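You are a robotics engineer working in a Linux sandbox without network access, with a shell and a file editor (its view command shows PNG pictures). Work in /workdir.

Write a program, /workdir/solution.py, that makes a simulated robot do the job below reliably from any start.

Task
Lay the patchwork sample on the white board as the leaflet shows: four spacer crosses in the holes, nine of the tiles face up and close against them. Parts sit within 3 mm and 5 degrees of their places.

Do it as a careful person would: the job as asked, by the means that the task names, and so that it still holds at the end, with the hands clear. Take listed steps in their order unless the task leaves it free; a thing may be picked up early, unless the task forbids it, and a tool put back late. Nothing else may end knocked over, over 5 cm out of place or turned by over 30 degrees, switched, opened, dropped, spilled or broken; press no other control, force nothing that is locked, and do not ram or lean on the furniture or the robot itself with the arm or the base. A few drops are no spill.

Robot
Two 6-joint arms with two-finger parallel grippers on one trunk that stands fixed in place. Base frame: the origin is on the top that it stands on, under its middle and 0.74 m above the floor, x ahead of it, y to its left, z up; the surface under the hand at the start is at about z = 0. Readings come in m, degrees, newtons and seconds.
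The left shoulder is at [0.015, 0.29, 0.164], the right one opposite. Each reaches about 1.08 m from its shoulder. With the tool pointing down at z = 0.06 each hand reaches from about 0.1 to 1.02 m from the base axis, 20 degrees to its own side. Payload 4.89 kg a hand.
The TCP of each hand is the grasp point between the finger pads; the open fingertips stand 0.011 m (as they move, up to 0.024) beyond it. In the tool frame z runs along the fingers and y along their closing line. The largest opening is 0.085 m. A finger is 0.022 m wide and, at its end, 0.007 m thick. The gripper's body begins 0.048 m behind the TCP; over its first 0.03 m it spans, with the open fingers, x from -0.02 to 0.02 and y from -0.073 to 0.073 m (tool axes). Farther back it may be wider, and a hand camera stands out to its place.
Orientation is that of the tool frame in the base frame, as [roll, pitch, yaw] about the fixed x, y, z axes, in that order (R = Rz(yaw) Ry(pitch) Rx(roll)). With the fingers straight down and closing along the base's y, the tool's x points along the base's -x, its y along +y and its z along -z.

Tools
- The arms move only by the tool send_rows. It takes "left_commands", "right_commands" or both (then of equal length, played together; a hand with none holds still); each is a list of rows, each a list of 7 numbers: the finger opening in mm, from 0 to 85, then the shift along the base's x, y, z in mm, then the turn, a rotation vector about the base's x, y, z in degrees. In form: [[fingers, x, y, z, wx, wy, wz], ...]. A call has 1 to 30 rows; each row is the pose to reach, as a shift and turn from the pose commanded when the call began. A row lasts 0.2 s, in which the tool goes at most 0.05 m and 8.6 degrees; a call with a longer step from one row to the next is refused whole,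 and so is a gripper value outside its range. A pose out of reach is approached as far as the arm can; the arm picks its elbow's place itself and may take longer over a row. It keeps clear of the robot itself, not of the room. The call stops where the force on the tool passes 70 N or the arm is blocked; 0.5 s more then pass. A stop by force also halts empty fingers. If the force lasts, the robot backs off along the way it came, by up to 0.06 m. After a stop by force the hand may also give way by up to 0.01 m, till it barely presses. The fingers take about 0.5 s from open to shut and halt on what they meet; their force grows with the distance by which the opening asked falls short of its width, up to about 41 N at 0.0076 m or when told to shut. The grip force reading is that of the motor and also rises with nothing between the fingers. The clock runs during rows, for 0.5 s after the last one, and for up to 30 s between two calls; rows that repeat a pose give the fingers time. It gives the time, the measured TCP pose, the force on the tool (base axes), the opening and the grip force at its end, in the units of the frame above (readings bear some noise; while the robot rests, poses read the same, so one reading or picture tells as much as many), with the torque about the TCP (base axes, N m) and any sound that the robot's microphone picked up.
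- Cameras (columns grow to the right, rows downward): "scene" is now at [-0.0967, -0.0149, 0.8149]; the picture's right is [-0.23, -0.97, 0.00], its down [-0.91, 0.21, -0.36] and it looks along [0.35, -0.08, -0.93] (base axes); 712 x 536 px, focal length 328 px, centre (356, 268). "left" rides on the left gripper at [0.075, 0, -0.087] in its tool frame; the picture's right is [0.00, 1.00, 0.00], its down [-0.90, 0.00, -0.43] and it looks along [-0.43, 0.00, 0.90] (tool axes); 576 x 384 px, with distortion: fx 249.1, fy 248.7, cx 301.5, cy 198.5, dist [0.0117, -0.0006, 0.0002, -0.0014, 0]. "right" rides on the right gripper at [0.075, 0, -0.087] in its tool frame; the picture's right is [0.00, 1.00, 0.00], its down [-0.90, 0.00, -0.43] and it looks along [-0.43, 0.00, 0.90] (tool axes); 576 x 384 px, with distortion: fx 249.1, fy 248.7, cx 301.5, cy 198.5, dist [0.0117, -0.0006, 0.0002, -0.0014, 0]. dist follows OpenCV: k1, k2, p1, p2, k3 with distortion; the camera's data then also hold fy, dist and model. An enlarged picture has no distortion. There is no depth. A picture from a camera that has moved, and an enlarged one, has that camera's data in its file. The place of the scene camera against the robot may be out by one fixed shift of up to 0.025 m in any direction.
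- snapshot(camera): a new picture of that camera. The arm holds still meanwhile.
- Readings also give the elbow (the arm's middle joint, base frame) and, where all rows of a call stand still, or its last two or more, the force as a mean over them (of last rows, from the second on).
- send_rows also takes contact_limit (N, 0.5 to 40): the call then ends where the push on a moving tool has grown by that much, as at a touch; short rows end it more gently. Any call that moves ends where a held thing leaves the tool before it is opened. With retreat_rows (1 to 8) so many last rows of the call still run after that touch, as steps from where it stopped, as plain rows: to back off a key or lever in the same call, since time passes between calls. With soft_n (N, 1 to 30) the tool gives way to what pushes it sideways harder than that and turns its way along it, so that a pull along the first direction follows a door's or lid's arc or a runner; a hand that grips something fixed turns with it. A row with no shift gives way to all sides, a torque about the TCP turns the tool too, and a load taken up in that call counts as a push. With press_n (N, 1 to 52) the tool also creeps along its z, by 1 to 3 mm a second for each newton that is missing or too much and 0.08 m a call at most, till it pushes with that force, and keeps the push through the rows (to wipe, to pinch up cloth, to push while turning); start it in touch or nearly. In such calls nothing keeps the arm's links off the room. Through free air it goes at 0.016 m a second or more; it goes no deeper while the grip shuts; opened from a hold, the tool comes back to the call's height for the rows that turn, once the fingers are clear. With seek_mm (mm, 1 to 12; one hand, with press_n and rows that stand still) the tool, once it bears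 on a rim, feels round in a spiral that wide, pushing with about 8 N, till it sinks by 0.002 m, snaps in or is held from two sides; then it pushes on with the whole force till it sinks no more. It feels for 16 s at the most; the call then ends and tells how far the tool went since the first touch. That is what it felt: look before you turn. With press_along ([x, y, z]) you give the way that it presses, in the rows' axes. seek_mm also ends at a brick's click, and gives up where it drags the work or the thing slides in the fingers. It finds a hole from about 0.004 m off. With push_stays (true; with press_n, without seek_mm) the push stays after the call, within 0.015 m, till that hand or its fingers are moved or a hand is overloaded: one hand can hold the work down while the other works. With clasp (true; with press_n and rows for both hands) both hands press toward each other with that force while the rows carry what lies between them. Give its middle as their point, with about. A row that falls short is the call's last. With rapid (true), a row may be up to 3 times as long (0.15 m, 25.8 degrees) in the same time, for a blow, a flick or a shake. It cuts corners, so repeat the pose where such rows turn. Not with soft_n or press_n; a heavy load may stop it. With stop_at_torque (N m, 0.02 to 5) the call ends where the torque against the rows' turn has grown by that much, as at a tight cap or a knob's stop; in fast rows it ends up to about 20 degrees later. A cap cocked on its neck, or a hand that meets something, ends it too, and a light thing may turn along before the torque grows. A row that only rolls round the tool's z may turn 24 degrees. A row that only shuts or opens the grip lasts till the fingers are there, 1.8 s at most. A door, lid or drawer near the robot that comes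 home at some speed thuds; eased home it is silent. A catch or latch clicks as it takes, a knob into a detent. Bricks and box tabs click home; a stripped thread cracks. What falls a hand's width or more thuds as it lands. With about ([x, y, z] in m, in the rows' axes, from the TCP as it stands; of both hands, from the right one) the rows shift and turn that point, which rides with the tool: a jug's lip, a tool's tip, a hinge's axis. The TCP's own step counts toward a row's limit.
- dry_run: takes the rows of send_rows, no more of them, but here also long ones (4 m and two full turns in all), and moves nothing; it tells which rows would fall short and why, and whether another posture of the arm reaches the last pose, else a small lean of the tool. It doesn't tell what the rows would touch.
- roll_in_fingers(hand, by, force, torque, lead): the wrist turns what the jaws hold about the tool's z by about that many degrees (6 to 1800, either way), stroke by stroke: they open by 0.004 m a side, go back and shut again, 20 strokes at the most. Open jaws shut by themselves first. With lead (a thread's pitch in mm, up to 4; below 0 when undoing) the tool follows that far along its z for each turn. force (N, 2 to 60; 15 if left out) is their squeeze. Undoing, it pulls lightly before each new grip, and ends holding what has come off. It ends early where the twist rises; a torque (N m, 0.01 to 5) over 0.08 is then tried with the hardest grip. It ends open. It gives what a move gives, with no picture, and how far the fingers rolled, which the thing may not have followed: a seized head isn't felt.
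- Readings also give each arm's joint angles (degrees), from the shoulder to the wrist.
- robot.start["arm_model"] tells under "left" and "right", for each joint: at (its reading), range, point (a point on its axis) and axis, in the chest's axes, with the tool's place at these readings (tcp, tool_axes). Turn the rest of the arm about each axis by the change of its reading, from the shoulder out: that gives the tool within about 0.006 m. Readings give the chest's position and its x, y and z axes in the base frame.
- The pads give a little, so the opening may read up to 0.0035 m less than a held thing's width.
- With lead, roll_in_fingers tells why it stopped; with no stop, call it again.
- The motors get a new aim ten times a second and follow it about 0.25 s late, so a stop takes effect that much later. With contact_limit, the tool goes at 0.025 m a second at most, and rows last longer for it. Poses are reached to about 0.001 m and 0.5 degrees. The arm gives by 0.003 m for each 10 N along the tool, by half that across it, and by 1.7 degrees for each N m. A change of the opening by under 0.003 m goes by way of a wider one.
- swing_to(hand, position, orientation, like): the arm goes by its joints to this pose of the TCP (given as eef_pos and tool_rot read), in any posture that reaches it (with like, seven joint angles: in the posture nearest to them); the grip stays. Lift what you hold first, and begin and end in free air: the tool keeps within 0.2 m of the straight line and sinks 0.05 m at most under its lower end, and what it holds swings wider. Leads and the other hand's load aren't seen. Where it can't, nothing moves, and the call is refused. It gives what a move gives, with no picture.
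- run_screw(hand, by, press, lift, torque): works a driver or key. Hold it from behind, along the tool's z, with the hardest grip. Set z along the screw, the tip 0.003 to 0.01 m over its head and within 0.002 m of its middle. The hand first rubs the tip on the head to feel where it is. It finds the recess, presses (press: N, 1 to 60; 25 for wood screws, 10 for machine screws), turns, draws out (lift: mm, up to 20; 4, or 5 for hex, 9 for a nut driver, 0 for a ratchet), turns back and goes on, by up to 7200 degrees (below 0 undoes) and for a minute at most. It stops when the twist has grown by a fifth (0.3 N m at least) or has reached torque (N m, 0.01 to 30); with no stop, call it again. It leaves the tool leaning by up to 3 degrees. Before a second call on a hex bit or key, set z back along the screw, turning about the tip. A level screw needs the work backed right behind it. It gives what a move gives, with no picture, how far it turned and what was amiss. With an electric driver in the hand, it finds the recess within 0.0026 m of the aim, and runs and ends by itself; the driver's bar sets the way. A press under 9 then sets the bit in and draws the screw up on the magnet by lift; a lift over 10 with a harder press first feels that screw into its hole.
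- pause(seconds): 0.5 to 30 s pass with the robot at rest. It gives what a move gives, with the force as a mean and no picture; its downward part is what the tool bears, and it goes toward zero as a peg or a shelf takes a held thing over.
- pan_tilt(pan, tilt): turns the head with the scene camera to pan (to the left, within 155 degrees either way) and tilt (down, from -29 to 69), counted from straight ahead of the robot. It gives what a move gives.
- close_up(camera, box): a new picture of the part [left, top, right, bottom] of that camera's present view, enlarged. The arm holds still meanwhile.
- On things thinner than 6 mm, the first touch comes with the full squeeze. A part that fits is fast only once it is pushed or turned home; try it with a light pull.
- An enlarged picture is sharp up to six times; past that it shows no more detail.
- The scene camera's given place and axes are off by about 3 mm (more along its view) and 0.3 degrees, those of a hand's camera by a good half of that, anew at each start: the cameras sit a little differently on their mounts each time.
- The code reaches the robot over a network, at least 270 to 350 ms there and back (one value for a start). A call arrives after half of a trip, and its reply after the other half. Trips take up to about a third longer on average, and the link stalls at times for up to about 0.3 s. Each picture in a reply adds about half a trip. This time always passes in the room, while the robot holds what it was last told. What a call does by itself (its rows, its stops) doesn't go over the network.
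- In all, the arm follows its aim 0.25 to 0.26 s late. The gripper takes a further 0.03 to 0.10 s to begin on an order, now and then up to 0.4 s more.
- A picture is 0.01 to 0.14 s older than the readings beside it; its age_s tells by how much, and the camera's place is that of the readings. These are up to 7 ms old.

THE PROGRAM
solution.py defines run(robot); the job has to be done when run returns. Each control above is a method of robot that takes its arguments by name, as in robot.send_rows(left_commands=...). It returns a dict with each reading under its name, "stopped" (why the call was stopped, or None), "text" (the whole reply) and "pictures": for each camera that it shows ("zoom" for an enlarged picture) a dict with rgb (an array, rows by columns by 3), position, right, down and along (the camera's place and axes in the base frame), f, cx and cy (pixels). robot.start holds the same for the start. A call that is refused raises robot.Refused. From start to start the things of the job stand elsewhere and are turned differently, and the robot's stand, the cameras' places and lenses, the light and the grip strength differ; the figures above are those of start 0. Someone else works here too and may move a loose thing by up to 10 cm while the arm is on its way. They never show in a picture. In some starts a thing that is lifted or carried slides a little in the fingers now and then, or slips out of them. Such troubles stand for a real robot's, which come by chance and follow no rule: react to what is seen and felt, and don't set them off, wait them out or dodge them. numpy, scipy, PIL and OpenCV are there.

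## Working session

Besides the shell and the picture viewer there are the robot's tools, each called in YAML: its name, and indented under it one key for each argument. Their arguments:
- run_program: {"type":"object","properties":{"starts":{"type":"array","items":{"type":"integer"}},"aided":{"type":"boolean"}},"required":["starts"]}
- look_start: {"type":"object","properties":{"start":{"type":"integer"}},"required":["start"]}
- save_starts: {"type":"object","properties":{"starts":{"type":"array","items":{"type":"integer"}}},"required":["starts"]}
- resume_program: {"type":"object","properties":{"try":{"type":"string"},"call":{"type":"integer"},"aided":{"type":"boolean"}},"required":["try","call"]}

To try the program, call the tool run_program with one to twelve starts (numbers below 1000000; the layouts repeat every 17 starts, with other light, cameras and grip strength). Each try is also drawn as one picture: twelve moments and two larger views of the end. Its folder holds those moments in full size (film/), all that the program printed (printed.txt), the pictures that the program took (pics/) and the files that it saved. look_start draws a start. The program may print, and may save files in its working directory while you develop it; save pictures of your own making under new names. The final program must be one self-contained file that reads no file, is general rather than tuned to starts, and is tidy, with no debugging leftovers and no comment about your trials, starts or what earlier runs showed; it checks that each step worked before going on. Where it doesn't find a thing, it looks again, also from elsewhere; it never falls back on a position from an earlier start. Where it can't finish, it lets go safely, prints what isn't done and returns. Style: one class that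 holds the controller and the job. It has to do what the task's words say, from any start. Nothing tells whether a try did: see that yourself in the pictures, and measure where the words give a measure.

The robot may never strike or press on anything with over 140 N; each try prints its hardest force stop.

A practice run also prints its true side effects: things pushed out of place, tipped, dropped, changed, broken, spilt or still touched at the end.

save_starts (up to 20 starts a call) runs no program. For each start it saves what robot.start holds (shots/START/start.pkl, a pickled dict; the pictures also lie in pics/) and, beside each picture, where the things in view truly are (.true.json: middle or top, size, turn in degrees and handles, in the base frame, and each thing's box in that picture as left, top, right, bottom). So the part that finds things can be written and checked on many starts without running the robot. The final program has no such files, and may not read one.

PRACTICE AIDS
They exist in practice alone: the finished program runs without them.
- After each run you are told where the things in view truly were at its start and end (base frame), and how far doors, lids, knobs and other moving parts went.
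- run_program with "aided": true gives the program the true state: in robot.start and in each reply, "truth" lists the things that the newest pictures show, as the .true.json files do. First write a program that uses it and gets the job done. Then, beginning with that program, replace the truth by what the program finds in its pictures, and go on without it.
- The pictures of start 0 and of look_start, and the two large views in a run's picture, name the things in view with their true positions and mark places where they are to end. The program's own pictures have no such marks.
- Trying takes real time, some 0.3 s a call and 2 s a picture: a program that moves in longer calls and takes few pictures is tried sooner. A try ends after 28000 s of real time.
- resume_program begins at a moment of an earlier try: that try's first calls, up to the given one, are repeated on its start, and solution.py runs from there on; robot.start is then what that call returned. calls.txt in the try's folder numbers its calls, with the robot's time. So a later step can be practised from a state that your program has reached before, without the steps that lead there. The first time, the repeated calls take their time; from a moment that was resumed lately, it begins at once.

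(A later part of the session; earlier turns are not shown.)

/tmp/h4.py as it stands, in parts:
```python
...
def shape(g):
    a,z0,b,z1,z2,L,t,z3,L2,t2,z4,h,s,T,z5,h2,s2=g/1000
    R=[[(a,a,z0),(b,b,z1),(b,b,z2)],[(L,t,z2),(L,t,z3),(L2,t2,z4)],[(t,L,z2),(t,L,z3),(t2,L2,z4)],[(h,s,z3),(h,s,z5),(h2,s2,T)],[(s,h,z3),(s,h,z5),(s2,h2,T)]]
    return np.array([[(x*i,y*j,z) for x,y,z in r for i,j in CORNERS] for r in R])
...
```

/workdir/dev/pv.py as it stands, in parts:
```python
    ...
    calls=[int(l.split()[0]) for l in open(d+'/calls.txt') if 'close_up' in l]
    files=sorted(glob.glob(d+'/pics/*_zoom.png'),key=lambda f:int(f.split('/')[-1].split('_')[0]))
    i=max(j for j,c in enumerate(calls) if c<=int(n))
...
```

run_program:
  starts: [216,217,218,219,220,221,222,223,224,225,226,227]

```text
start 216: the program ran to its end; ended at 1111 s after 534 calls; force stops 0; side effects: none; picture: runs/021_start216/film.png
truly, at the start (base frame, m): spacer cross middle [0.376, -0.198, 0.011], turned 105.0 degrees; spacer cross middle [0.27, -0.156, 0.018], turned -37.0 degrees; spacer cross middle [0.302, -0.372, 0.018], turned 9.0 degrees; spacer cross middle [0.41, -0.445, 0.018], turned 55.0 degrees; daisy tile middle [0.361, 0.3, 0.005], turned -74.0 degrees; trellis tile middle [0.328, -0.198, 0.005], turned -86.0 degrees; star tile middle [0.177, 0.342, 0.005], turned 103.0 degrees; wheel tile middle [0.075, -0.251, 0.005], turned -71.0 degrees; diamond tile middle [0.427, 0.184, 0.005], turned 149.0 degrees; chequered tile middle [0.211, 0.188, 0.005], turned 29.0 degrees; petal tile middle [0.143, -0.066, 0.005], turned -103.0 degrees; square pattern tile middle [0.298, -0.285, 0.005], turned -94.0 degrees; lattice tile middle [0.452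, 0.294, 0.005], turned -129.0 degrees; pattern card middle [0.644, -0.258, 0.111], turned -90.0 degrees; leaflet middle [0.631, 0.122, 0.133], turned -98.0 degrees; spacer stand middle [0.463, -0.269, 0.009], turned -77.0 degrees
truly, at the end (base frame, m): spacer cross middle [0.292, -0.028, 0.027], turned -90.0 degrees; spacer cross middle [0.292, 0.028, 0.027], turned 1.0 degrees; spacer cross middle [0.348, 0.028, 0.027], turned 90.0 degrees; spacer cross middle [0.348, -0.028, 0.027], turned 90.0 degrees; daisy tile middle [0.32, 0.0, 0.023], turned -90.0 degrees; trellis tile middle [0.376, 0.0, 0.023], turned -90.0 degrees; star tile middle [0.263, 0.0, 0.023], turned 0.0 degrees; wheel tile middle [0.32, 0.056, 0.023], turned 90.0 degrees; diamond tile middle [0.32, -0.057, 0.023], turned 89.0 degrees; chequered tile middle [0.376, 0.056, 0.023], turned -90.0 degrees; petal tile middle [0.376, -0.057, 0.023], turned -180.0 degrees; square pattern tile middle [0.263, 0.055, 0.023], turned -90.0 degrees; lattice tile middle [0.265, -0.056, 0.023], turned -180.0 degrees

start 217: the program ran to its end; ended at 1156 s after 555 calls; force stops 0; side effects: none; picture: runs/021_start217/film.png
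truly, at the start (base frame, m): spacer cross middle [0.479, -0.105, 0.018], turned 41.0 degrees; spacer cross middle [0.462, -0.223, 0.027], turned -93.0 degrees; spacer cross middle [0.384, -0.263, 0.018], turned 167.0 degrees; spacer cross middle [0.306, -0.325, 0.018], turned -166.0 degrees; daisy tile middle [0.33, 0.271, 0.005], turned -70.0 degrees; trellis tile middle [0.316, -0.187, 0.005], turned 114.0 degrees; star tile middle [0.236, 0.367, 0.005], turned -91.0 degrees; wheel tile middle [0.178, -0.309, 0.005], turned -39.0 degrees; diamond tile middle [0.483, 0.148, 0.005], turned -92.0 degrees; chequered tile middle [0.172, 0.099, 0.005], turned -21.0 degrees; petal tile middle [0.194, -0.153, 0.005], turned -55.0 degrees; square pattern tile middle [0.298, -0.417, 0.005], turned 161.0 degrees; lattice tile middle [0.47, 0.27, 0.005], turned 92.0 degrees; pattern card middle [0.598, -0.261, 0.111], turned -96.0 degrees; leaflet middle [0.63, 0.143, 0.133], turned -92.0 degrees; spacer stand middle [0.461, -0.245, 0.009], turned -93.0 degrees
truly, at the end (base frame, m): spacer cross middle [0.348, 0.028, 0.027], turned 90.0 degrees; spacer cross middle [0.292, 0.028, 0.027], turned -90.0 degrees; spacer cross middle [0.348, -0.028, 0.027], turned 180.0 degrees; spacer cross middle [0.292, -0.028, 0.027], turned -90.0 degrees; daisy tile middle [0.32, 0.0, 0.023], turned -90.0 degrees; trellis tile middle [0.377, 0.0, 0.023], turned 90.0 degrees; star tile middle [0.264, 0.0, 0.023], turned -180.0 degrees; wheel tile middle [0.32, 0.056, 0.023], turned 0.0 degrees; diamond tile middle [0.32, -0.057, 0.023], turned -180.0 degrees; chequered tile middle [0.376, 0.055, 0.023], turned -90.0 degrees; petal tile middle [0.375, -0.057, 0.023], turned -90.0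 degrees; square pattern tile middle [0.263, 0.056, 0.023], turned -180.0 degrees; lattice tile middle [0.264, -0.056, 0.023], turned 0.0 degrees

start 218: the program ran to its end; ended at 1218 s after 596 calls; force stops 0; side effects: none; picture: runs/021_start218/film.png
truly, at the start (base frame, m): spacer cross middle [0.464, -0.057, 0.027], turned -110.0 degrees; spacer cross middle [0.259, -0.15, 0.018], turned -155.0 degrees; spacer cross middle [0.321, -0.118, 0.018], turned -107.0 degrees; spacer cross middle [0.3, -0.216, 0.018], turned -140.0 degrees; trellis tile middle [0.274, -0.026, 0.005], turned -44.0 degrees; star tile middle [0.329, 0.422, 0.005], turned -3.0 degrees; wheel tile middle [0.108, -0.167, 0.005], turned 82.0 degrees; diamond tile middle [0.433, 0.24, 0.005], turned 89.0 degrees; chequered tile middle [0.016, 0.251, 0.005], turned 32.0 degrees; petal tile middle [0.025, 0.106, 0.005], turned -105.0 degrees; square pattern tile middle [0.16, -0.035, 0.005], turned -46.0 degrees; lattice tile middle [0.441, 0.453, 0.005], turned 66.0 degrees; pattern card middle [0.612, -0.047, 0.111], turned -88.0 degrees; spacer stand middle [0.442, -0.121, 0.009], turned -110.0 degrees; leaflet middle [0.602, 0.309, 0.133], turned -92.0 degrees; striped tile middle [0.29, 0.33, 0.005], turned -90.0 degrees
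truly, at the end (base frame, m): spacer cross middle [0.298, 0.178, 0.027], turned -90.0 degrees; spacer cross middle [0.298, 0.122, 0.027], turned -90.0 degrees; spacer cross middle [0.242, 0.178, 0.027], turned -90.0 degrees; spacer cross middle [0.242, 0.122, 0.027], turned -90.0 degrees; daisy tile middle [0.27, 0.15, 0.023], turned 180.0 degrees; trellis tile middle [0.326, 0.15, 0.023], turned -90.0 degrees; star tile middle [0.214, 0.15, 0.023], turned 90.0 degrees; wheel tile middle [0.27, 0.207, 0.023], turned 180.0 degrees; diamond tile middle [0.269, 0.093, 0.023], turned 0.0 degrees; chequered tile middle [0.325, 0.207, 0.023], turned -90.0 degrees; petal tile middle [0.326, 0.095, 0.023], turned 0.0 degrees; square pattern tile middle [0.215, 0.205, 0.023], turned 0.0 degrees; lattice tile middle [0.214, 0.094, 0.023], turned 0.0 degrees
Trouble with the near tile: the left hand was stopped on its way up: stopped in row 7 (left hand): the held thing left the tool; the commanded pose is now the measured one.
Trouble with the near right tile: the fingers are 40 mm apart and do not hold the near right tile.

start 219: the program ran to its end; ended at 1257 s after 628 calls; force stops 0; side effects: none; picture: runs/021_start219/film.png
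truly, at the start (base frame, m): spacer cross middle [0.442, -0.209, 0.018], turned -104.0 degrees; spacer cross middle [0.448, -0.321, 0.009], turned 70.0 degrees; spacer cross middle [0.318, -0.374, 0.018], turned 124.0 degrees; spacer cross middle [0.298, -0.458, 0.018], turned 175.0 degrees; daisy tile middle [0.274, 0.175, 0.005], turned -88.0 degrees; trellis tile middle [0.274, -0.281, 0.005], turned -150.0 degrees; star tile middle [0.092, 0.23, 0.005], turned 159.0 degrees; wheel tile middle [0.046, -0.287, 0.005], turned -71.0 degrees; diamond tile middle [0.375, 0.09, 0.005], turned 100.0 degrees; chequered tile middle [0.125, 0.109, 0.005], turned 73.0 degrees; petal tile middle [0.174, -0.268, 0.005], turned 34.0 degrees; square pattern tile middle [0.214, -0.385, 0.005], turned 141.0 degrees; lattice tile middle [0.374, 0.191, 0.005], turned -49.0 degrees; leaflet middle [0.553, 0.09, 0.133], turned -88.0 degrees; pattern card middle [0.578, -0.325, 0.111], turned -97.0 degrees; spacer stand middle [0.37, -0.36, 0.009], turned -90.0 degrees
truly, at the end (base frame, m): spacer cross middle [0.242, -0.072, 0.027], turned -90.0 degrees; spacer cross middle [0.242, -0.128, 0.027], turned 0.0 degrees; spacer cross middle [0.298, -0.128, 0.027], turned -180.0 degrees; spacer cross middle [0.298, -0.072, 0.027], turned -90.0 degrees; daisy tile middle [0.27, -0.1, 0.023], turned 180.0 degrees; trellis tile middle [0.325, -0.099, 0.023], turned 0.0 degrees; star tile middle [0.213, -0.1, 0.023], turned -180.0 degrees; wheel tile middle [0.27, -0.044, 0.023], turned -90.0 degrees; diamond tile middle [0.27, -0.156, 0.023], turned 90.0 degrees; chequered tile middle [0.325, -0.044, 0.023], turned 90.0 degrees; petal tile middle [0.325, -0.156, 0.023], turned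 90.0 degrees; square pattern tile middle [0.215, -0.043, 0.023], turned -180.0 degrees; lattice tile middle [0.213, -0.156, 0.023], turned -90.0 degrees
Trouble with the near tile: the right arm did not get through: stopped in row 16 (right hand): the held thing left the tool; the commanded pose is now the measured one.

start 220: the program ran to its end; ended at 1274 s after 604 calls; force stops 0; side effects: none; picture: runs/021_start220/film.png
truly, at the start (base frame, m): spacer cross middle [0.469, -0.089, 0.018], turned -87.0 degrees; spacer cross middle [0.41, -0.247, 0.027], turned -92.0 degrees; spacer cross middle [0.408, -0.292, 0.027], turned -92.0 degrees; spacer cross middle [0.444, -0.409, 0.011], turned 15.0 degrees; daisy tile middle [0.324, 0.26, 0.005], turned -91.0 degrees; trellis tile middle [0.392, -0.136, 0.005], turned -90.0 degrees; star tile middle [0.136, 0.271, 0.005], turned -54.0 degrees; wheel tile middle [0.231, -0.304, 0.005], turned 62.0 degrees; diamond tile middle [0.465, 0.193, 0.005], turned -45.0 degrees; chequered tile middle [0.11, 0.094, 0.005], turned -164.0 degrees; petal tile middle [0.21, -0.196, 0.005], turned 9.0 degrees; square pattern tile middle [0.321, -0.241, 0.005], turned -72.0 degrees; lattice tile middle [0.407, 0.29, 0.005], turned -55.0 degrees; leaflet middle [0.659, 0.16, 0.133], turned -88.0 degrees; pattern card middle [0.626, -0.201, 0.111], turned -76.0 degrees; spacer stand middle [0.409, -0.269, 0.009], turned -92.0 degrees
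truly, at the end (base frame, m): spacer cross middle [0.348, 0.028, 0.027], turned -90.0 degrees; spacer cross middle [0.292, 0.028, 0.027], turned -90.0 degrees; spacer cross middle [0.348, -0.028, 0.027], turned -88.0 degrees; spacer cross middle [0.292, -0.028, 0.027], turned 90.0 degrees; daisy tile middle [0.32, 0.0, 0.023], turned -90.0 degrees; trellis tile middle [0.376, 0.001, 0.023], turned 0.0 degrees; star tile middle [0.264, 0.0, 0.023], turned 180.0 degrees; wheel tile middle [0.32, 0.056, 0.023], turned 180.0 degrees; diamond tile middle [0.32, -0.056, 0.023], turned -90.0 degrees; chequered tile middle [0.375, 0.056, 0.023], turned -90.0 degrees; petal tile middle [0.376, -0.055, 0.023], turned 0.0 degrees; square pattern tile middle [0.264, 0.056, 0.023], turned -90.0 degrees; lattice tile middle [0.264, -0.056, 0.023], turned -180.0 degrees

start 221: the program ran to its end; ended at 1120 s after 553 calls; force stops 0; side effects: none; picture: runs/021_start221/film.png
truly, at the start (base frame, m): spacer cross middle [0.417, -0.238, 0.018], turned -27.0 degrees; spacer cross middle [0.45, -0.353, 0.027], turned -86.0 degrees; spacer cross middle [0.453, -0.398, 0.027], turned -86.0 degrees; spacer cross middle [0.35, -0.385, 0.018], turned 10.0 degrees; daisy tile middle [0.306, 0.268, 0.005], turned -77.0 degrees; trellis tile middle [0.281, -0.304, 0.005], turned 172.0 degrees; star tile middle [0.129, 0.28, 0.005], turned 76.0 degrees; diamond tile middle [0.42, 0.073, 0.005], turned -85.0 degrees; chequered tile middle [0.115, -0.076, 0.005], turned -140.0 degrees; petal tile middle [0.192, -0.268, 0.005], turned 136.0 degrees; square pattern tile middle [0.272, -0.417, 0.005], turned -18.0 degrees; lattice tile middle [0.429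, 0.202, 0.005], turned 65.0 degrees; pattern card middle [0.621, -0.3, 0.111], turned -69.0 degrees; leaflet middle [0.6, 0.088, 0.133], turned -94.0 degrees; spacer stand middle [0.451, -0.376, 0.009], turned -86.0 degrees; striped tile middle [0.34, 0.08, 0.005], turned -90.0 degrees
truly, at the end (base frame, m): spacer cross middle [0.348, -0.128, 0.027], turned 0.0 degrees; spacer cross middle [0.292, -0.072, 0.027], turned -90.0 degrees; spacer cross middle [0.348, -0.072, 0.027], turned 0.0 degrees; spacer cross middle [0.292, -0.128, 0.027], turned 90.0 degrees; daisy tile middle [0.32, -0.1, 0.023], turned -180.0 degrees; trellis tile middle [0.376, -0.1, 0.023], turned -90.0 degrees; star tile middle [0.264, -0.1, 0.023], turned 180.0 degrees; wheel tile middle [0.32, -0.043, 0.023], turned -90.0 degrees; diamond tile middle [0.32, -0.156, 0.023], turned -90.0 degrees; chequered tile middle [0.377, -0.044, 0.023], turned -90.0 degrees; petal tile middle [0.376, -0.155, 0.023], turned 90.0 degrees; square pattern tile middle [0.264, -0.044, 0.023], turned 0.0 degrees; lattice tile middle [0.265, -0.156, 0.023], turned 0.0 degrees

start 222: the program ran to its end; ended at 1035 s after 503 calls; force stops 0; side effects: none; picture: runs/021_start222/film.png
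truly, at the start (base frame, m): spacer cross middle [0.36, -0.224, 0.018], turned -143.0 degrees; spacer cross middle [0.374, -0.277, 0.018], turned -125.0 degrees; spacer cross middle [0.282, -0.369, 0.018], turned 140.0 degrees; spacer cross middle [0.321, -0.459, 0.018], turned 176.0 degrees; daisy tile middle [0.329, 0.241, 0.005], turned -100.0 degrees; trellis tile middle [0.295, -0.231, 0.005], turned -74.0 degrees; star tile middle [0.06, 0.15, 0.005], turned 135.0 degrees; wheel tile middle [0.06, -0.244, 0.005], turned 144.0 degrees; diamond tile middle [0.418, 0.141, 0.005], turned 77.0 degrees; chequered tile middle [0.168, 0.088, 0.005], turned -19.0 degrees; petal tile middle [0.12, -0.069, 0.005], turned -76.0 degrees; lattice tile middle [0.428, 0.217, 0.005], turned -88.0 degrees; leaflet middle [0.577, 0.074, 0.133], turned -87.0 degrees; pattern card middle [0.565, -0.371, 0.111], turned -86.0 degrees; spacer stand middle [0.42, -0.31, 0.009], turned -90.0 degrees; striped tile middle [0.34, 0.13, 0.005], turned -90.0 degrees
truly, at the end (base frame, m): spacer cross middle [0.292, -0.022, 0.027], turned -91.0 degrees; spacer cross middle [0.348, -0.078, 0.027], turned -90.0 degrees; spacer cross middle [0.348, -0.022, 0.027], turned 180.0 degrees; spacer cross middle [0.292, -0.078, 0.027], turned -90.0 degrees; daisy tile middle [0.32, -0.05, 0.023], turned -180.0 degrees; trellis tile middle [0.376, -0.05, 0.023], turned -90.0 degrees; star tile middle [0.264, -0.051, 0.023], turned -180.0 degrees; wheel tile middle [0.321, 0.006, 0.023], turned 90.0 degrees; diamond tile middle [0.32, -0.106, 0.023], turned 180.0 degrees; chequered tile middle [0.376, 0.007, 0.023], turned 90.0 degrees; petal tile middle [0.376, -0.106, 0.023], turned -90.0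 degrees; square pattern tile middle [0.265, 0.006, 0.023], turned 180.0 degrees; lattice tile middle [0.263, -0.106, 0.023], turned -90.0 degrees

start 223: the program ran to its end; ended at 1337 s after 617 calls; force stops 0; side effects: none; picture: runs/021_start223/film.png
truly, at the start (base frame, m): spacer cross middle [0.429, -0.045, 0.018], turned 2.0 degrees; spacer cross middle [0.207, -0.127, 0.018], turned -81.0 degrees; spacer cross middle [0.297, -0.23, 0.018], turned -43.0 degrees; spacer cross middle [0.419, -0.304, 0.027], turned -81.0 degrees; daisy tile middle [0.318, 0.327, 0.005], turned -90.0 degrees; trellis tile middle [0.275, -0.154, 0.005], turned -84.0 degrees; star tile middle [0.355, 0.435, 0.005], turned 154.0 degrees; wheel tile middle [0.136, -0.197, 0.005], turned 82.0 degrees; diamond tile middle [0.372, 0.209, 0.005], turned -110.0 degrees; chequered tile middle [0.018, 0.118, 0.005], turned 113.0 degrees; petal tile middle [0.1, 0.017, 0.005], turned -22.0 degrees; square pattern tile middle [0.227, -0.236, 0.005], turned -134.0 degrees; lattice tile middle [0.396, 0.308, 0.005], turned 140.0 degrees; pattern card middle [0.572, -0.225, 0.111], turned -103.0 degrees; spacer stand middle [0.408, -0.237, 0.009], turned -81.0 degrees; leaflet middle [0.586, 0.233, 0.133], turned -97.0 degrees
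truly, at the end (base frame, m): spacer cross middle [0.298, 0.078, 0.027], turned 0.0 degrees; spacer cross middle [0.298, 0.022, 0.027], turned -91.0 degrees; spacer cross middle [0.242, 0.022, 0.027], turned 0.0 degrees; daisy tile middle [0.27, 0.051, 0.023], turned -90.0 degrees; trellis tile middle [0.327, 0.049, 0.023], turned -90.0 degrees; star tile middle [0.214, 0.05, 0.023], turned 0.0 degrees; wheel tile middle [0.27, 0.106, 0.023], turned 90.0 degrees; diamond tile middle [0.27, -0.006, 0.023], turned -90.0 degrees; chequered tile middle [0.326, 0.106, 0.023], turned -90.0 degrees; petal tile middle [0.325, -0.006, 0.023], turned 0.0 degrees; square pattern tile middle [0.215, 0.106, 0.023], turned -90.0 degrees; lattice tile middle [0.215, -0.006, 0.023], turned 90.0 degrees
Trouble with the far tile: the fingers are 40 mm apart and do not hold the far tile.
Trouble with the right tile: the right arm did not get through: stopped in row 9 (right hand): the held thing left the tool; the commanded pose is now the measured one.
Trouble with the right tile: the left arm did not get through: stopped in row 8 (left hand): the held thing left the tool; the commanded pose is now the measured one.

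start 224: the program ran to its end; ended at 1206 s after 581 calls; force stops 0; side effects: none; picture: runs/021_start224/film.png
truly, at the start (base frame, m): spacer cross middle [0.487, -0.234, 0.018], turned -92.0 degrees; spacer cross middle [0.352, -0.222, 0.009], turned -126.0 degrees; spacer cross middle [0.353, -0.27, 0.009], turned -80.0 degrees; spacer cross middle [0.42, -0.328, 0.027], turned -90.0 degrees; daisy tile middle [0.369, 0.257, 0.005], turned -87.0 degrees; trellis tile middle [0.301, -0.202, 0.005], turned -74.0 degrees; star tile middle [0.274, 0.415, 0.005], turned -102.0 degrees; wheel tile middle [0.088, -0.15, 0.005], turned -69.0 degrees; diamond tile middle [0.415, 0.162, 0.005], turned 19.0 degrees; chequered tile middle [0.256, 0.184, 0.005], turned 78.0 degrees; petal tile middle [0.193, -0.16, 0.005], turned 65.0 degrees; square pattern tile middle [0.27, -0.319, 0.005], turned -104.0 degrees; lattice tile middle [0.396, 0.356, 0.005], turned -60.0 degrees; leaflet middle [0.608, 0.146, 0.133], turned -93.0 degrees; pattern card middle [0.614, -0.283, 0.111], turned -81.0 degrees; spacer stand middle [0.42, -0.26, 0.009], turned -90.0 degrees
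truly, at the end (base frame, m): spacer cross middle [0.348, 0.028, 0.027], turned -90.0 degrees; spacer cross middle [0.348, -0.028, 0.027], turned 0.0 degrees; spacer cross middle [0.292, -0.028, 0.027], turned 90.0 degrees; spacer cross middle [0.292, 0.028, 0.027], turned 0.0 degrees; daisy tile middle [0.32, 0.0, 0.023], turned -90.0 degrees; trellis tile middle [0.377, 0.0, 0.023], turned -90.0 degrees; star tile middle [0.263, 0.0, 0.023], turned 0.0 degrees; wheel tile middle [0.32, 0.056, 0.023], turned 0.0 degrees; diamond tile middle [0.32, -0.056, 0.023], turned 0.0 degrees; chequered tile middle [0.376, 0.056, 0.023], turned 90.0 degrees; petal tile middle [0.375, -0.056, 0.023], turned 90.0 degrees; square pattern tile middle [0.264, 0.056, 0.023], turned 0.0 degrees; lattice tile middle [0.265, -0.056, 0.023], turned 180.0 degrees

start 225: the program ran to its end; ended at 1118 s after 545 calls; force stops 0; side effects: none; picture: runs/021_start225/film.png
truly, at the start (base frame, m): spacer cross middle [0.482, -0.139, 0.027], turned -96.0 degrees; spacer cross middle [0.477, -0.183, 0.027], turned -96.0 degrees; spacer cross middle [0.404, -0.257, 0.018], turned -98.0 degrees; spacer cross middle [0.254, -0.398, 0.018], turned 1.0 degrees; daisy tile middle [0.357, 0.257, 0.005], turned -85.0 degrees; trellis tile middle [0.362, -0.178, 0.005], turned 141.0 degrees; star tile middle [0.395, 0.381, 0.005], turned -90.0 degrees; wheel tile middle [0.193, -0.28, 0.005], turned -73.0 degrees; diamond tile middle [0.468, 0.149, 0.005], turned -72.0 degrees; chequered tile middle [0.163, 0.131, 0.005], turned 136.0 degrees; petal tile middle [0.08, -0.074, 0.005], turned 74.0 degrees; square pattern tile middle [0.284, -0.287, 0.005],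 turned 139.0 degrees; lattice tile middle [0.469, 0.246, 0.005], turned -69.0 degrees; leaflet middle [0.629, 0.179, 0.133], turned -86.0 degrees; pattern card middle [0.626, -0.245, 0.111], turned -91.0 degrees; spacer stand middle [0.475, -0.206, 0.009], turned -96.0 degrees
truly, at the end (base frame, m): spacer cross middle [0.292, 0.028, 0.027], turned -90.0 degrees; spacer cross middle [0.292, -0.028, 0.027], turned -90.0 degrees; spacer cross middle [0.348, 0.028, 0.027], turned 0.0 degrees; daisy tile middle [0.32, 0.0, 0.023], turned -90.0 degrees; trellis tile middle [0.376, 0.0, 0.023], turned -180.0 degrees; star tile middle [0.263, 0.0, 0.023], turned 90.0 degrees; wheel tile middle [0.321, 0.057, 0.023], turned 90.0 degrees; diamond tile middle [0.32, -0.056, 0.023], turned 0.0 degrees; chequered tile middle [0.377, 0.056, 0.023], turned 90.0 degrees; petal tile middle [0.376, -0.056, 0.023], turned 0.0 degrees; square pattern tile middle [0.263, 0.056, 0.023], turned 180.0 degrees; lattice tile middle [0.265, -0.055, 0.023], turned -180.0 degrees

start 226: the program ran to its end; ended at 1309 s after 596 calls; force stops 0; side effects: none; picture: runs/021_start226/film.png
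truly, at the start (base frame, m): spacer cross middle [0.307, -0.212, 0.018], turned -120.0 degrees; spacer cross middle [0.387, -0.19, 0.018], turned 179.0 degrees; spacer cross middle [0.449, -0.406, 0.018], turned -128.0 degrees; spacer cross middle [0.351, -0.463, 0.018], turned -138.0 degrees; daisy tile middle [0.292, 0.238, 0.005], turned -63.0 degrees; trellis tile middle [0.216, -0.221, 0.005], turned -92.0 degrees; star tile middle [0.185, 0.303, 0.005], turned 100.0 degrees; diamond tile middle [0.363, 0.138, 0.005], turned 99.0 degrees; chequered tile middle [0.097, 0.055, 0.005], turned -69.0 degrees; petal tile middle [-0.001, -0.156, 0.005], turned 91.0 degrees; square pattern tile middle [0.25, -0.361, 0.005], turned -108.0 degrees; lattice tile middle [0.404, 0.242, 0.005], turned -97.0 degrees; pattern card middle [0.601, -0.25, 0.111], turned -100.0 degrees; leaflet middle [0.574, 0.114, 0.133], turned -95.0 degrees; spacer stand middle [0.37, -0.31, 0.009], turned -90.0 degrees; striped tile middle [0.29, 0.13, 0.005], turned -90.0 degrees
truly, at the end (base frame, m): spacer cross middle [0.242, -0.078, 0.027], turned -90.0 degrees; spacer cross middle [0.298, -0.022, 0.027], turned -180.0 degrees; spacer cross middle [0.242, -0.022, 0.027], turned -90.0 degrees; spacer cross middle [0.298, -0.078, 0.027], turned -90.0 degrees; daisy tile middle [0.269, -0.05, 0.023], turned -180.0 degrees; trellis tile middle [0.326, -0.05, 0.023], turned 0.0 degrees; star tile middle [0.214, -0.05, 0.023], turned -90.0 degrees; wheel tile middle [0.27, 0.006, 0.023], turned 180.0 degrees; diamond tile middle [0.27, -0.106, 0.023], turned 0.0 degrees; chequered tile middle [0.327, 0.006, 0.023], turned -90.0 degrees; petal tile middle [0.325, -0.105, 0.023],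 turned 0.0 degrees; square pattern tile middle [0.214, 0.007, 0.023], turned -90.0 degrees; lattice tile middle [0.213, -0.106, 0.023], turned 180.0 degrees
Trouble with the right tile: the left hand was stopped on its way up: stopped in row 7 (left hand): the held thing left the tool; the commanded pose is now the measured one.
Trouble with the near tile: the right hand was stopped on its way up: stopped in row 7 (right hand): the held thing left the tool; the commanded pose is now the measured one.
Trouble with the far right tile: the right arm did not get through: stopped in row 13 (right hand): the held thing left the tool; the commanded pose is now the measured one.
Trouble with the far right tile: the left arm did not get through: stopped in row 5 (left hand): the held thing left the tool; the commanded pose is now the measured one.

start 227: the program ran to its end; ended at 1310 s after 618 calls; force stops 0; side effects: none; picture: runs/021_start227/film.png
truly, at the start (base frame, m): spacer cross middle [0.47, -0.054, 0.018], turned 26.0 degrees; spacer cross middle [0.482, -0.166, 0.018], turned -18.0 degrees; spacer cross middle [0.462, -0.321, 0.018], turned 14.0 degrees; spacer cross middle [0.47, -0.373, 0.018], turned -99.0 degrees; daisy tile middle [0.337, 0.313, 0.005], turned -92.0 degrees; trellis tile middle [0.308, -0.205, 0.005], turned -114.0 degrees; wheel tile middle [0.102, -0.247, 0.005], turned -45.0 degrees; diamond tile middle [0.47, 0.141, 0.005], turned -10.0 degrees; chequered tile middle [0.205, 0.185, 0.005], turned -138.0 degrees; petal tile middle [0.222, -0.163, 0.005], turned 27.0 degrees; square pattern tile middle [0.295, -0.344, 0.005], turned 140.0 degrees; lattice tile middle [0.444, 0.272, 0.005], turned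 -114.0 degrees; pattern card middle [0.625, -0.248, 0.111], turned -94.0 degrees; leaflet middle [0.632, 0.138, 0.133], turned -89.0 degrees; spacer stand middle [0.42, -0.26, 0.009], turned -90.0 degrees; striped tile middle [0.34, 0.18, 0.005], turned -90.0 degrees
truly, at the end (base frame, m): spacer cross middle [0.348, 0.028, 0.027], turned 2.0 degrees; spacer cross middle [0.292, 0.028, 0.027], turned 0.0 degrees; spacer cross middle [0.292, -0.028, 0.027], turned 179.0 degrees; spacer cross middle [0.348, -0.028, 0.027], turned 0.0 degrees; daisy tile middle [0.32, -0.001, 0.023], turned -90.0 degrees; trellis tile middle [0.377, 0.0, 0.023], turned -90.0 degrees; star tile middle [0.263, 0.0, 0.023], turned -90.0 degrees; wheel tile middle [0.32, 0.056, 0.023], turned 0.0 degrees; diamond tile middle [0.32, -0.057, 0.023], turned -90.0 degrees; chequered tile middle [0.375, 0.056, 0.023], turned 90.0 degrees; petal tile middle [0.376, -0.056, 0.023], turned 0.0 degrees; square pattern tile middle [0.265, 0.055, 0.023], turned 180.0 degrees; lattice tile middle [0.264, -0.056, 0.023], turned 180.0 degrees
Trouble with the far left cross: the fingers are 0 mm apart and do not hold the cross.
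Trouble with the far right tile: the right hand was stopped on its way up: stopped in row 7 (right hand): the held thing left the tool; the commanded pose is now the measured one.
```

View /workdir/runs/021_start223/film.png

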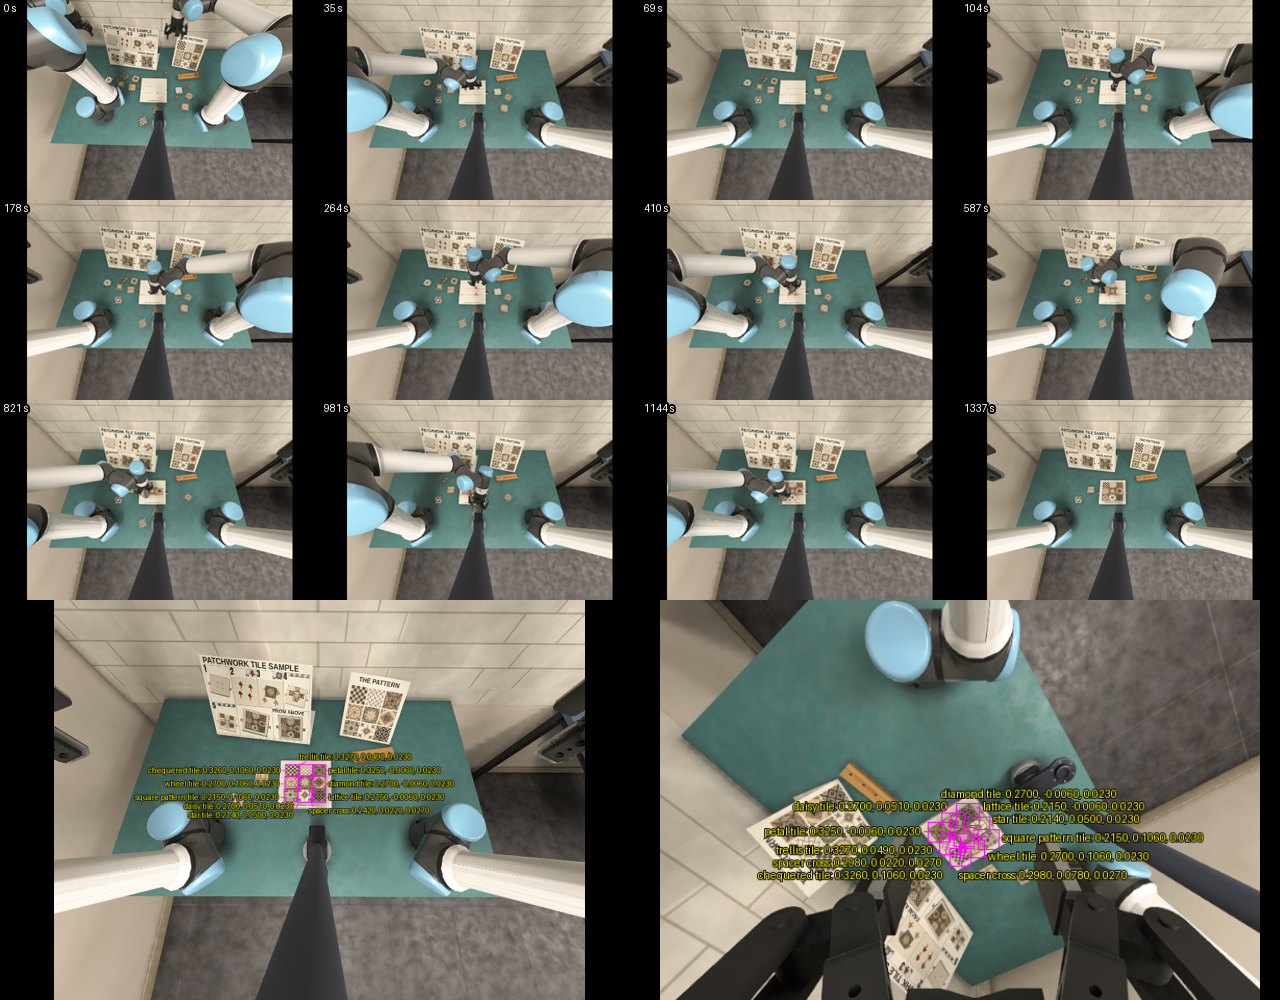

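```bash
cd /workdir; ls runs/021_start223 runs/021_start223/film; ls runs/021_start223/pics | tail -30; cat runs/021_start223/printed.txt; cat runs/021_start225/printed.txt
```

```text
runs/021_start223:
calls.txt
film
film.png
pics
printed.txt
solution.py

runs/021_start223/film:
00_0s.png
01_35s.png
02_69s.png
03_104s.png
04_178s.png
05_264s.png
06_410s.png
07_587s.png
08_821s.png
09_981s.png
10_1144s.png
11_1337s.png
571_zoom.json
571_zoom.png
593_zoom.json
593_zoom.png
610_zoom.json
610_zoom.png
613_zoom.json
613_zoom.png
622_zoom.json
622_zoom.png
637_zoom.json
637_zoom.png
651_zoom.json
651_zoom.png
665_zoom.json
665_zoom.png
667_zoom.json
667_zoom.png
668_zoom.json
668_zoom.png
669_zoom.json
669_zoom.png
670_zoom.json
670_zoom.png
671_zoom.json
671_zoom.png
672_zoom.json
672_zoom.png
673_zoom.json
673_zoom.png
Trouble with the far tile: the fingers are 40 mm apart and do not hold the far tile.
Trouble with the right tile: the right arm did not get through: stopped in row 9 (right hand): the held thing left the tool; the commanded pose is now the measured one.
Trouble with the right tile: the left arm did not get through: stopped in row 8 (left hand): the held thing left the tool; the commanded pose is now the measured one.
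```

```bash
cd /workdir; cat > dev/finals.py <<'EOF'
"""Sheet of the last close-up of the board of each run of a batch."""
import sys,glob,cv2,numpy as np,json
runs=sorted(glob.glob(f'runs/{sys.argv[1]}_start*'),key=lambda d:int(d.split('start')[-1])); ims=[]
for d in runs:
    f=sorted(glob.glob(d+'/pics/*_zoom.png'),key=lambda f:int(f.split('/')[-1].split('_')[0]))[-7]
    im=cv2.imread(f); h,w=im.shape[:2]; s=int(h*.72); im=im[(h-s)//2:(h+s)//2,(w-s)//2:(w+s)//2]
    im=cv2.resize(im,(380,380),interpolation=cv2.INTER_AREA); cv2.putText(im,d.split('start')[-1],(4,20),0,.7,(0,255,255),2); ims.append(im)
while len(ims)%4: ims.append(np.zeros_like(ims[0]))
cv2.imwrite(sys.argv[2],np.vstack([np.hstack(ims[i:i+4]) for i in range(0,len(ims),4)]))
EOF
python3 dev/finals.py 021 view/fin021.png
```

```text
(no output)
```

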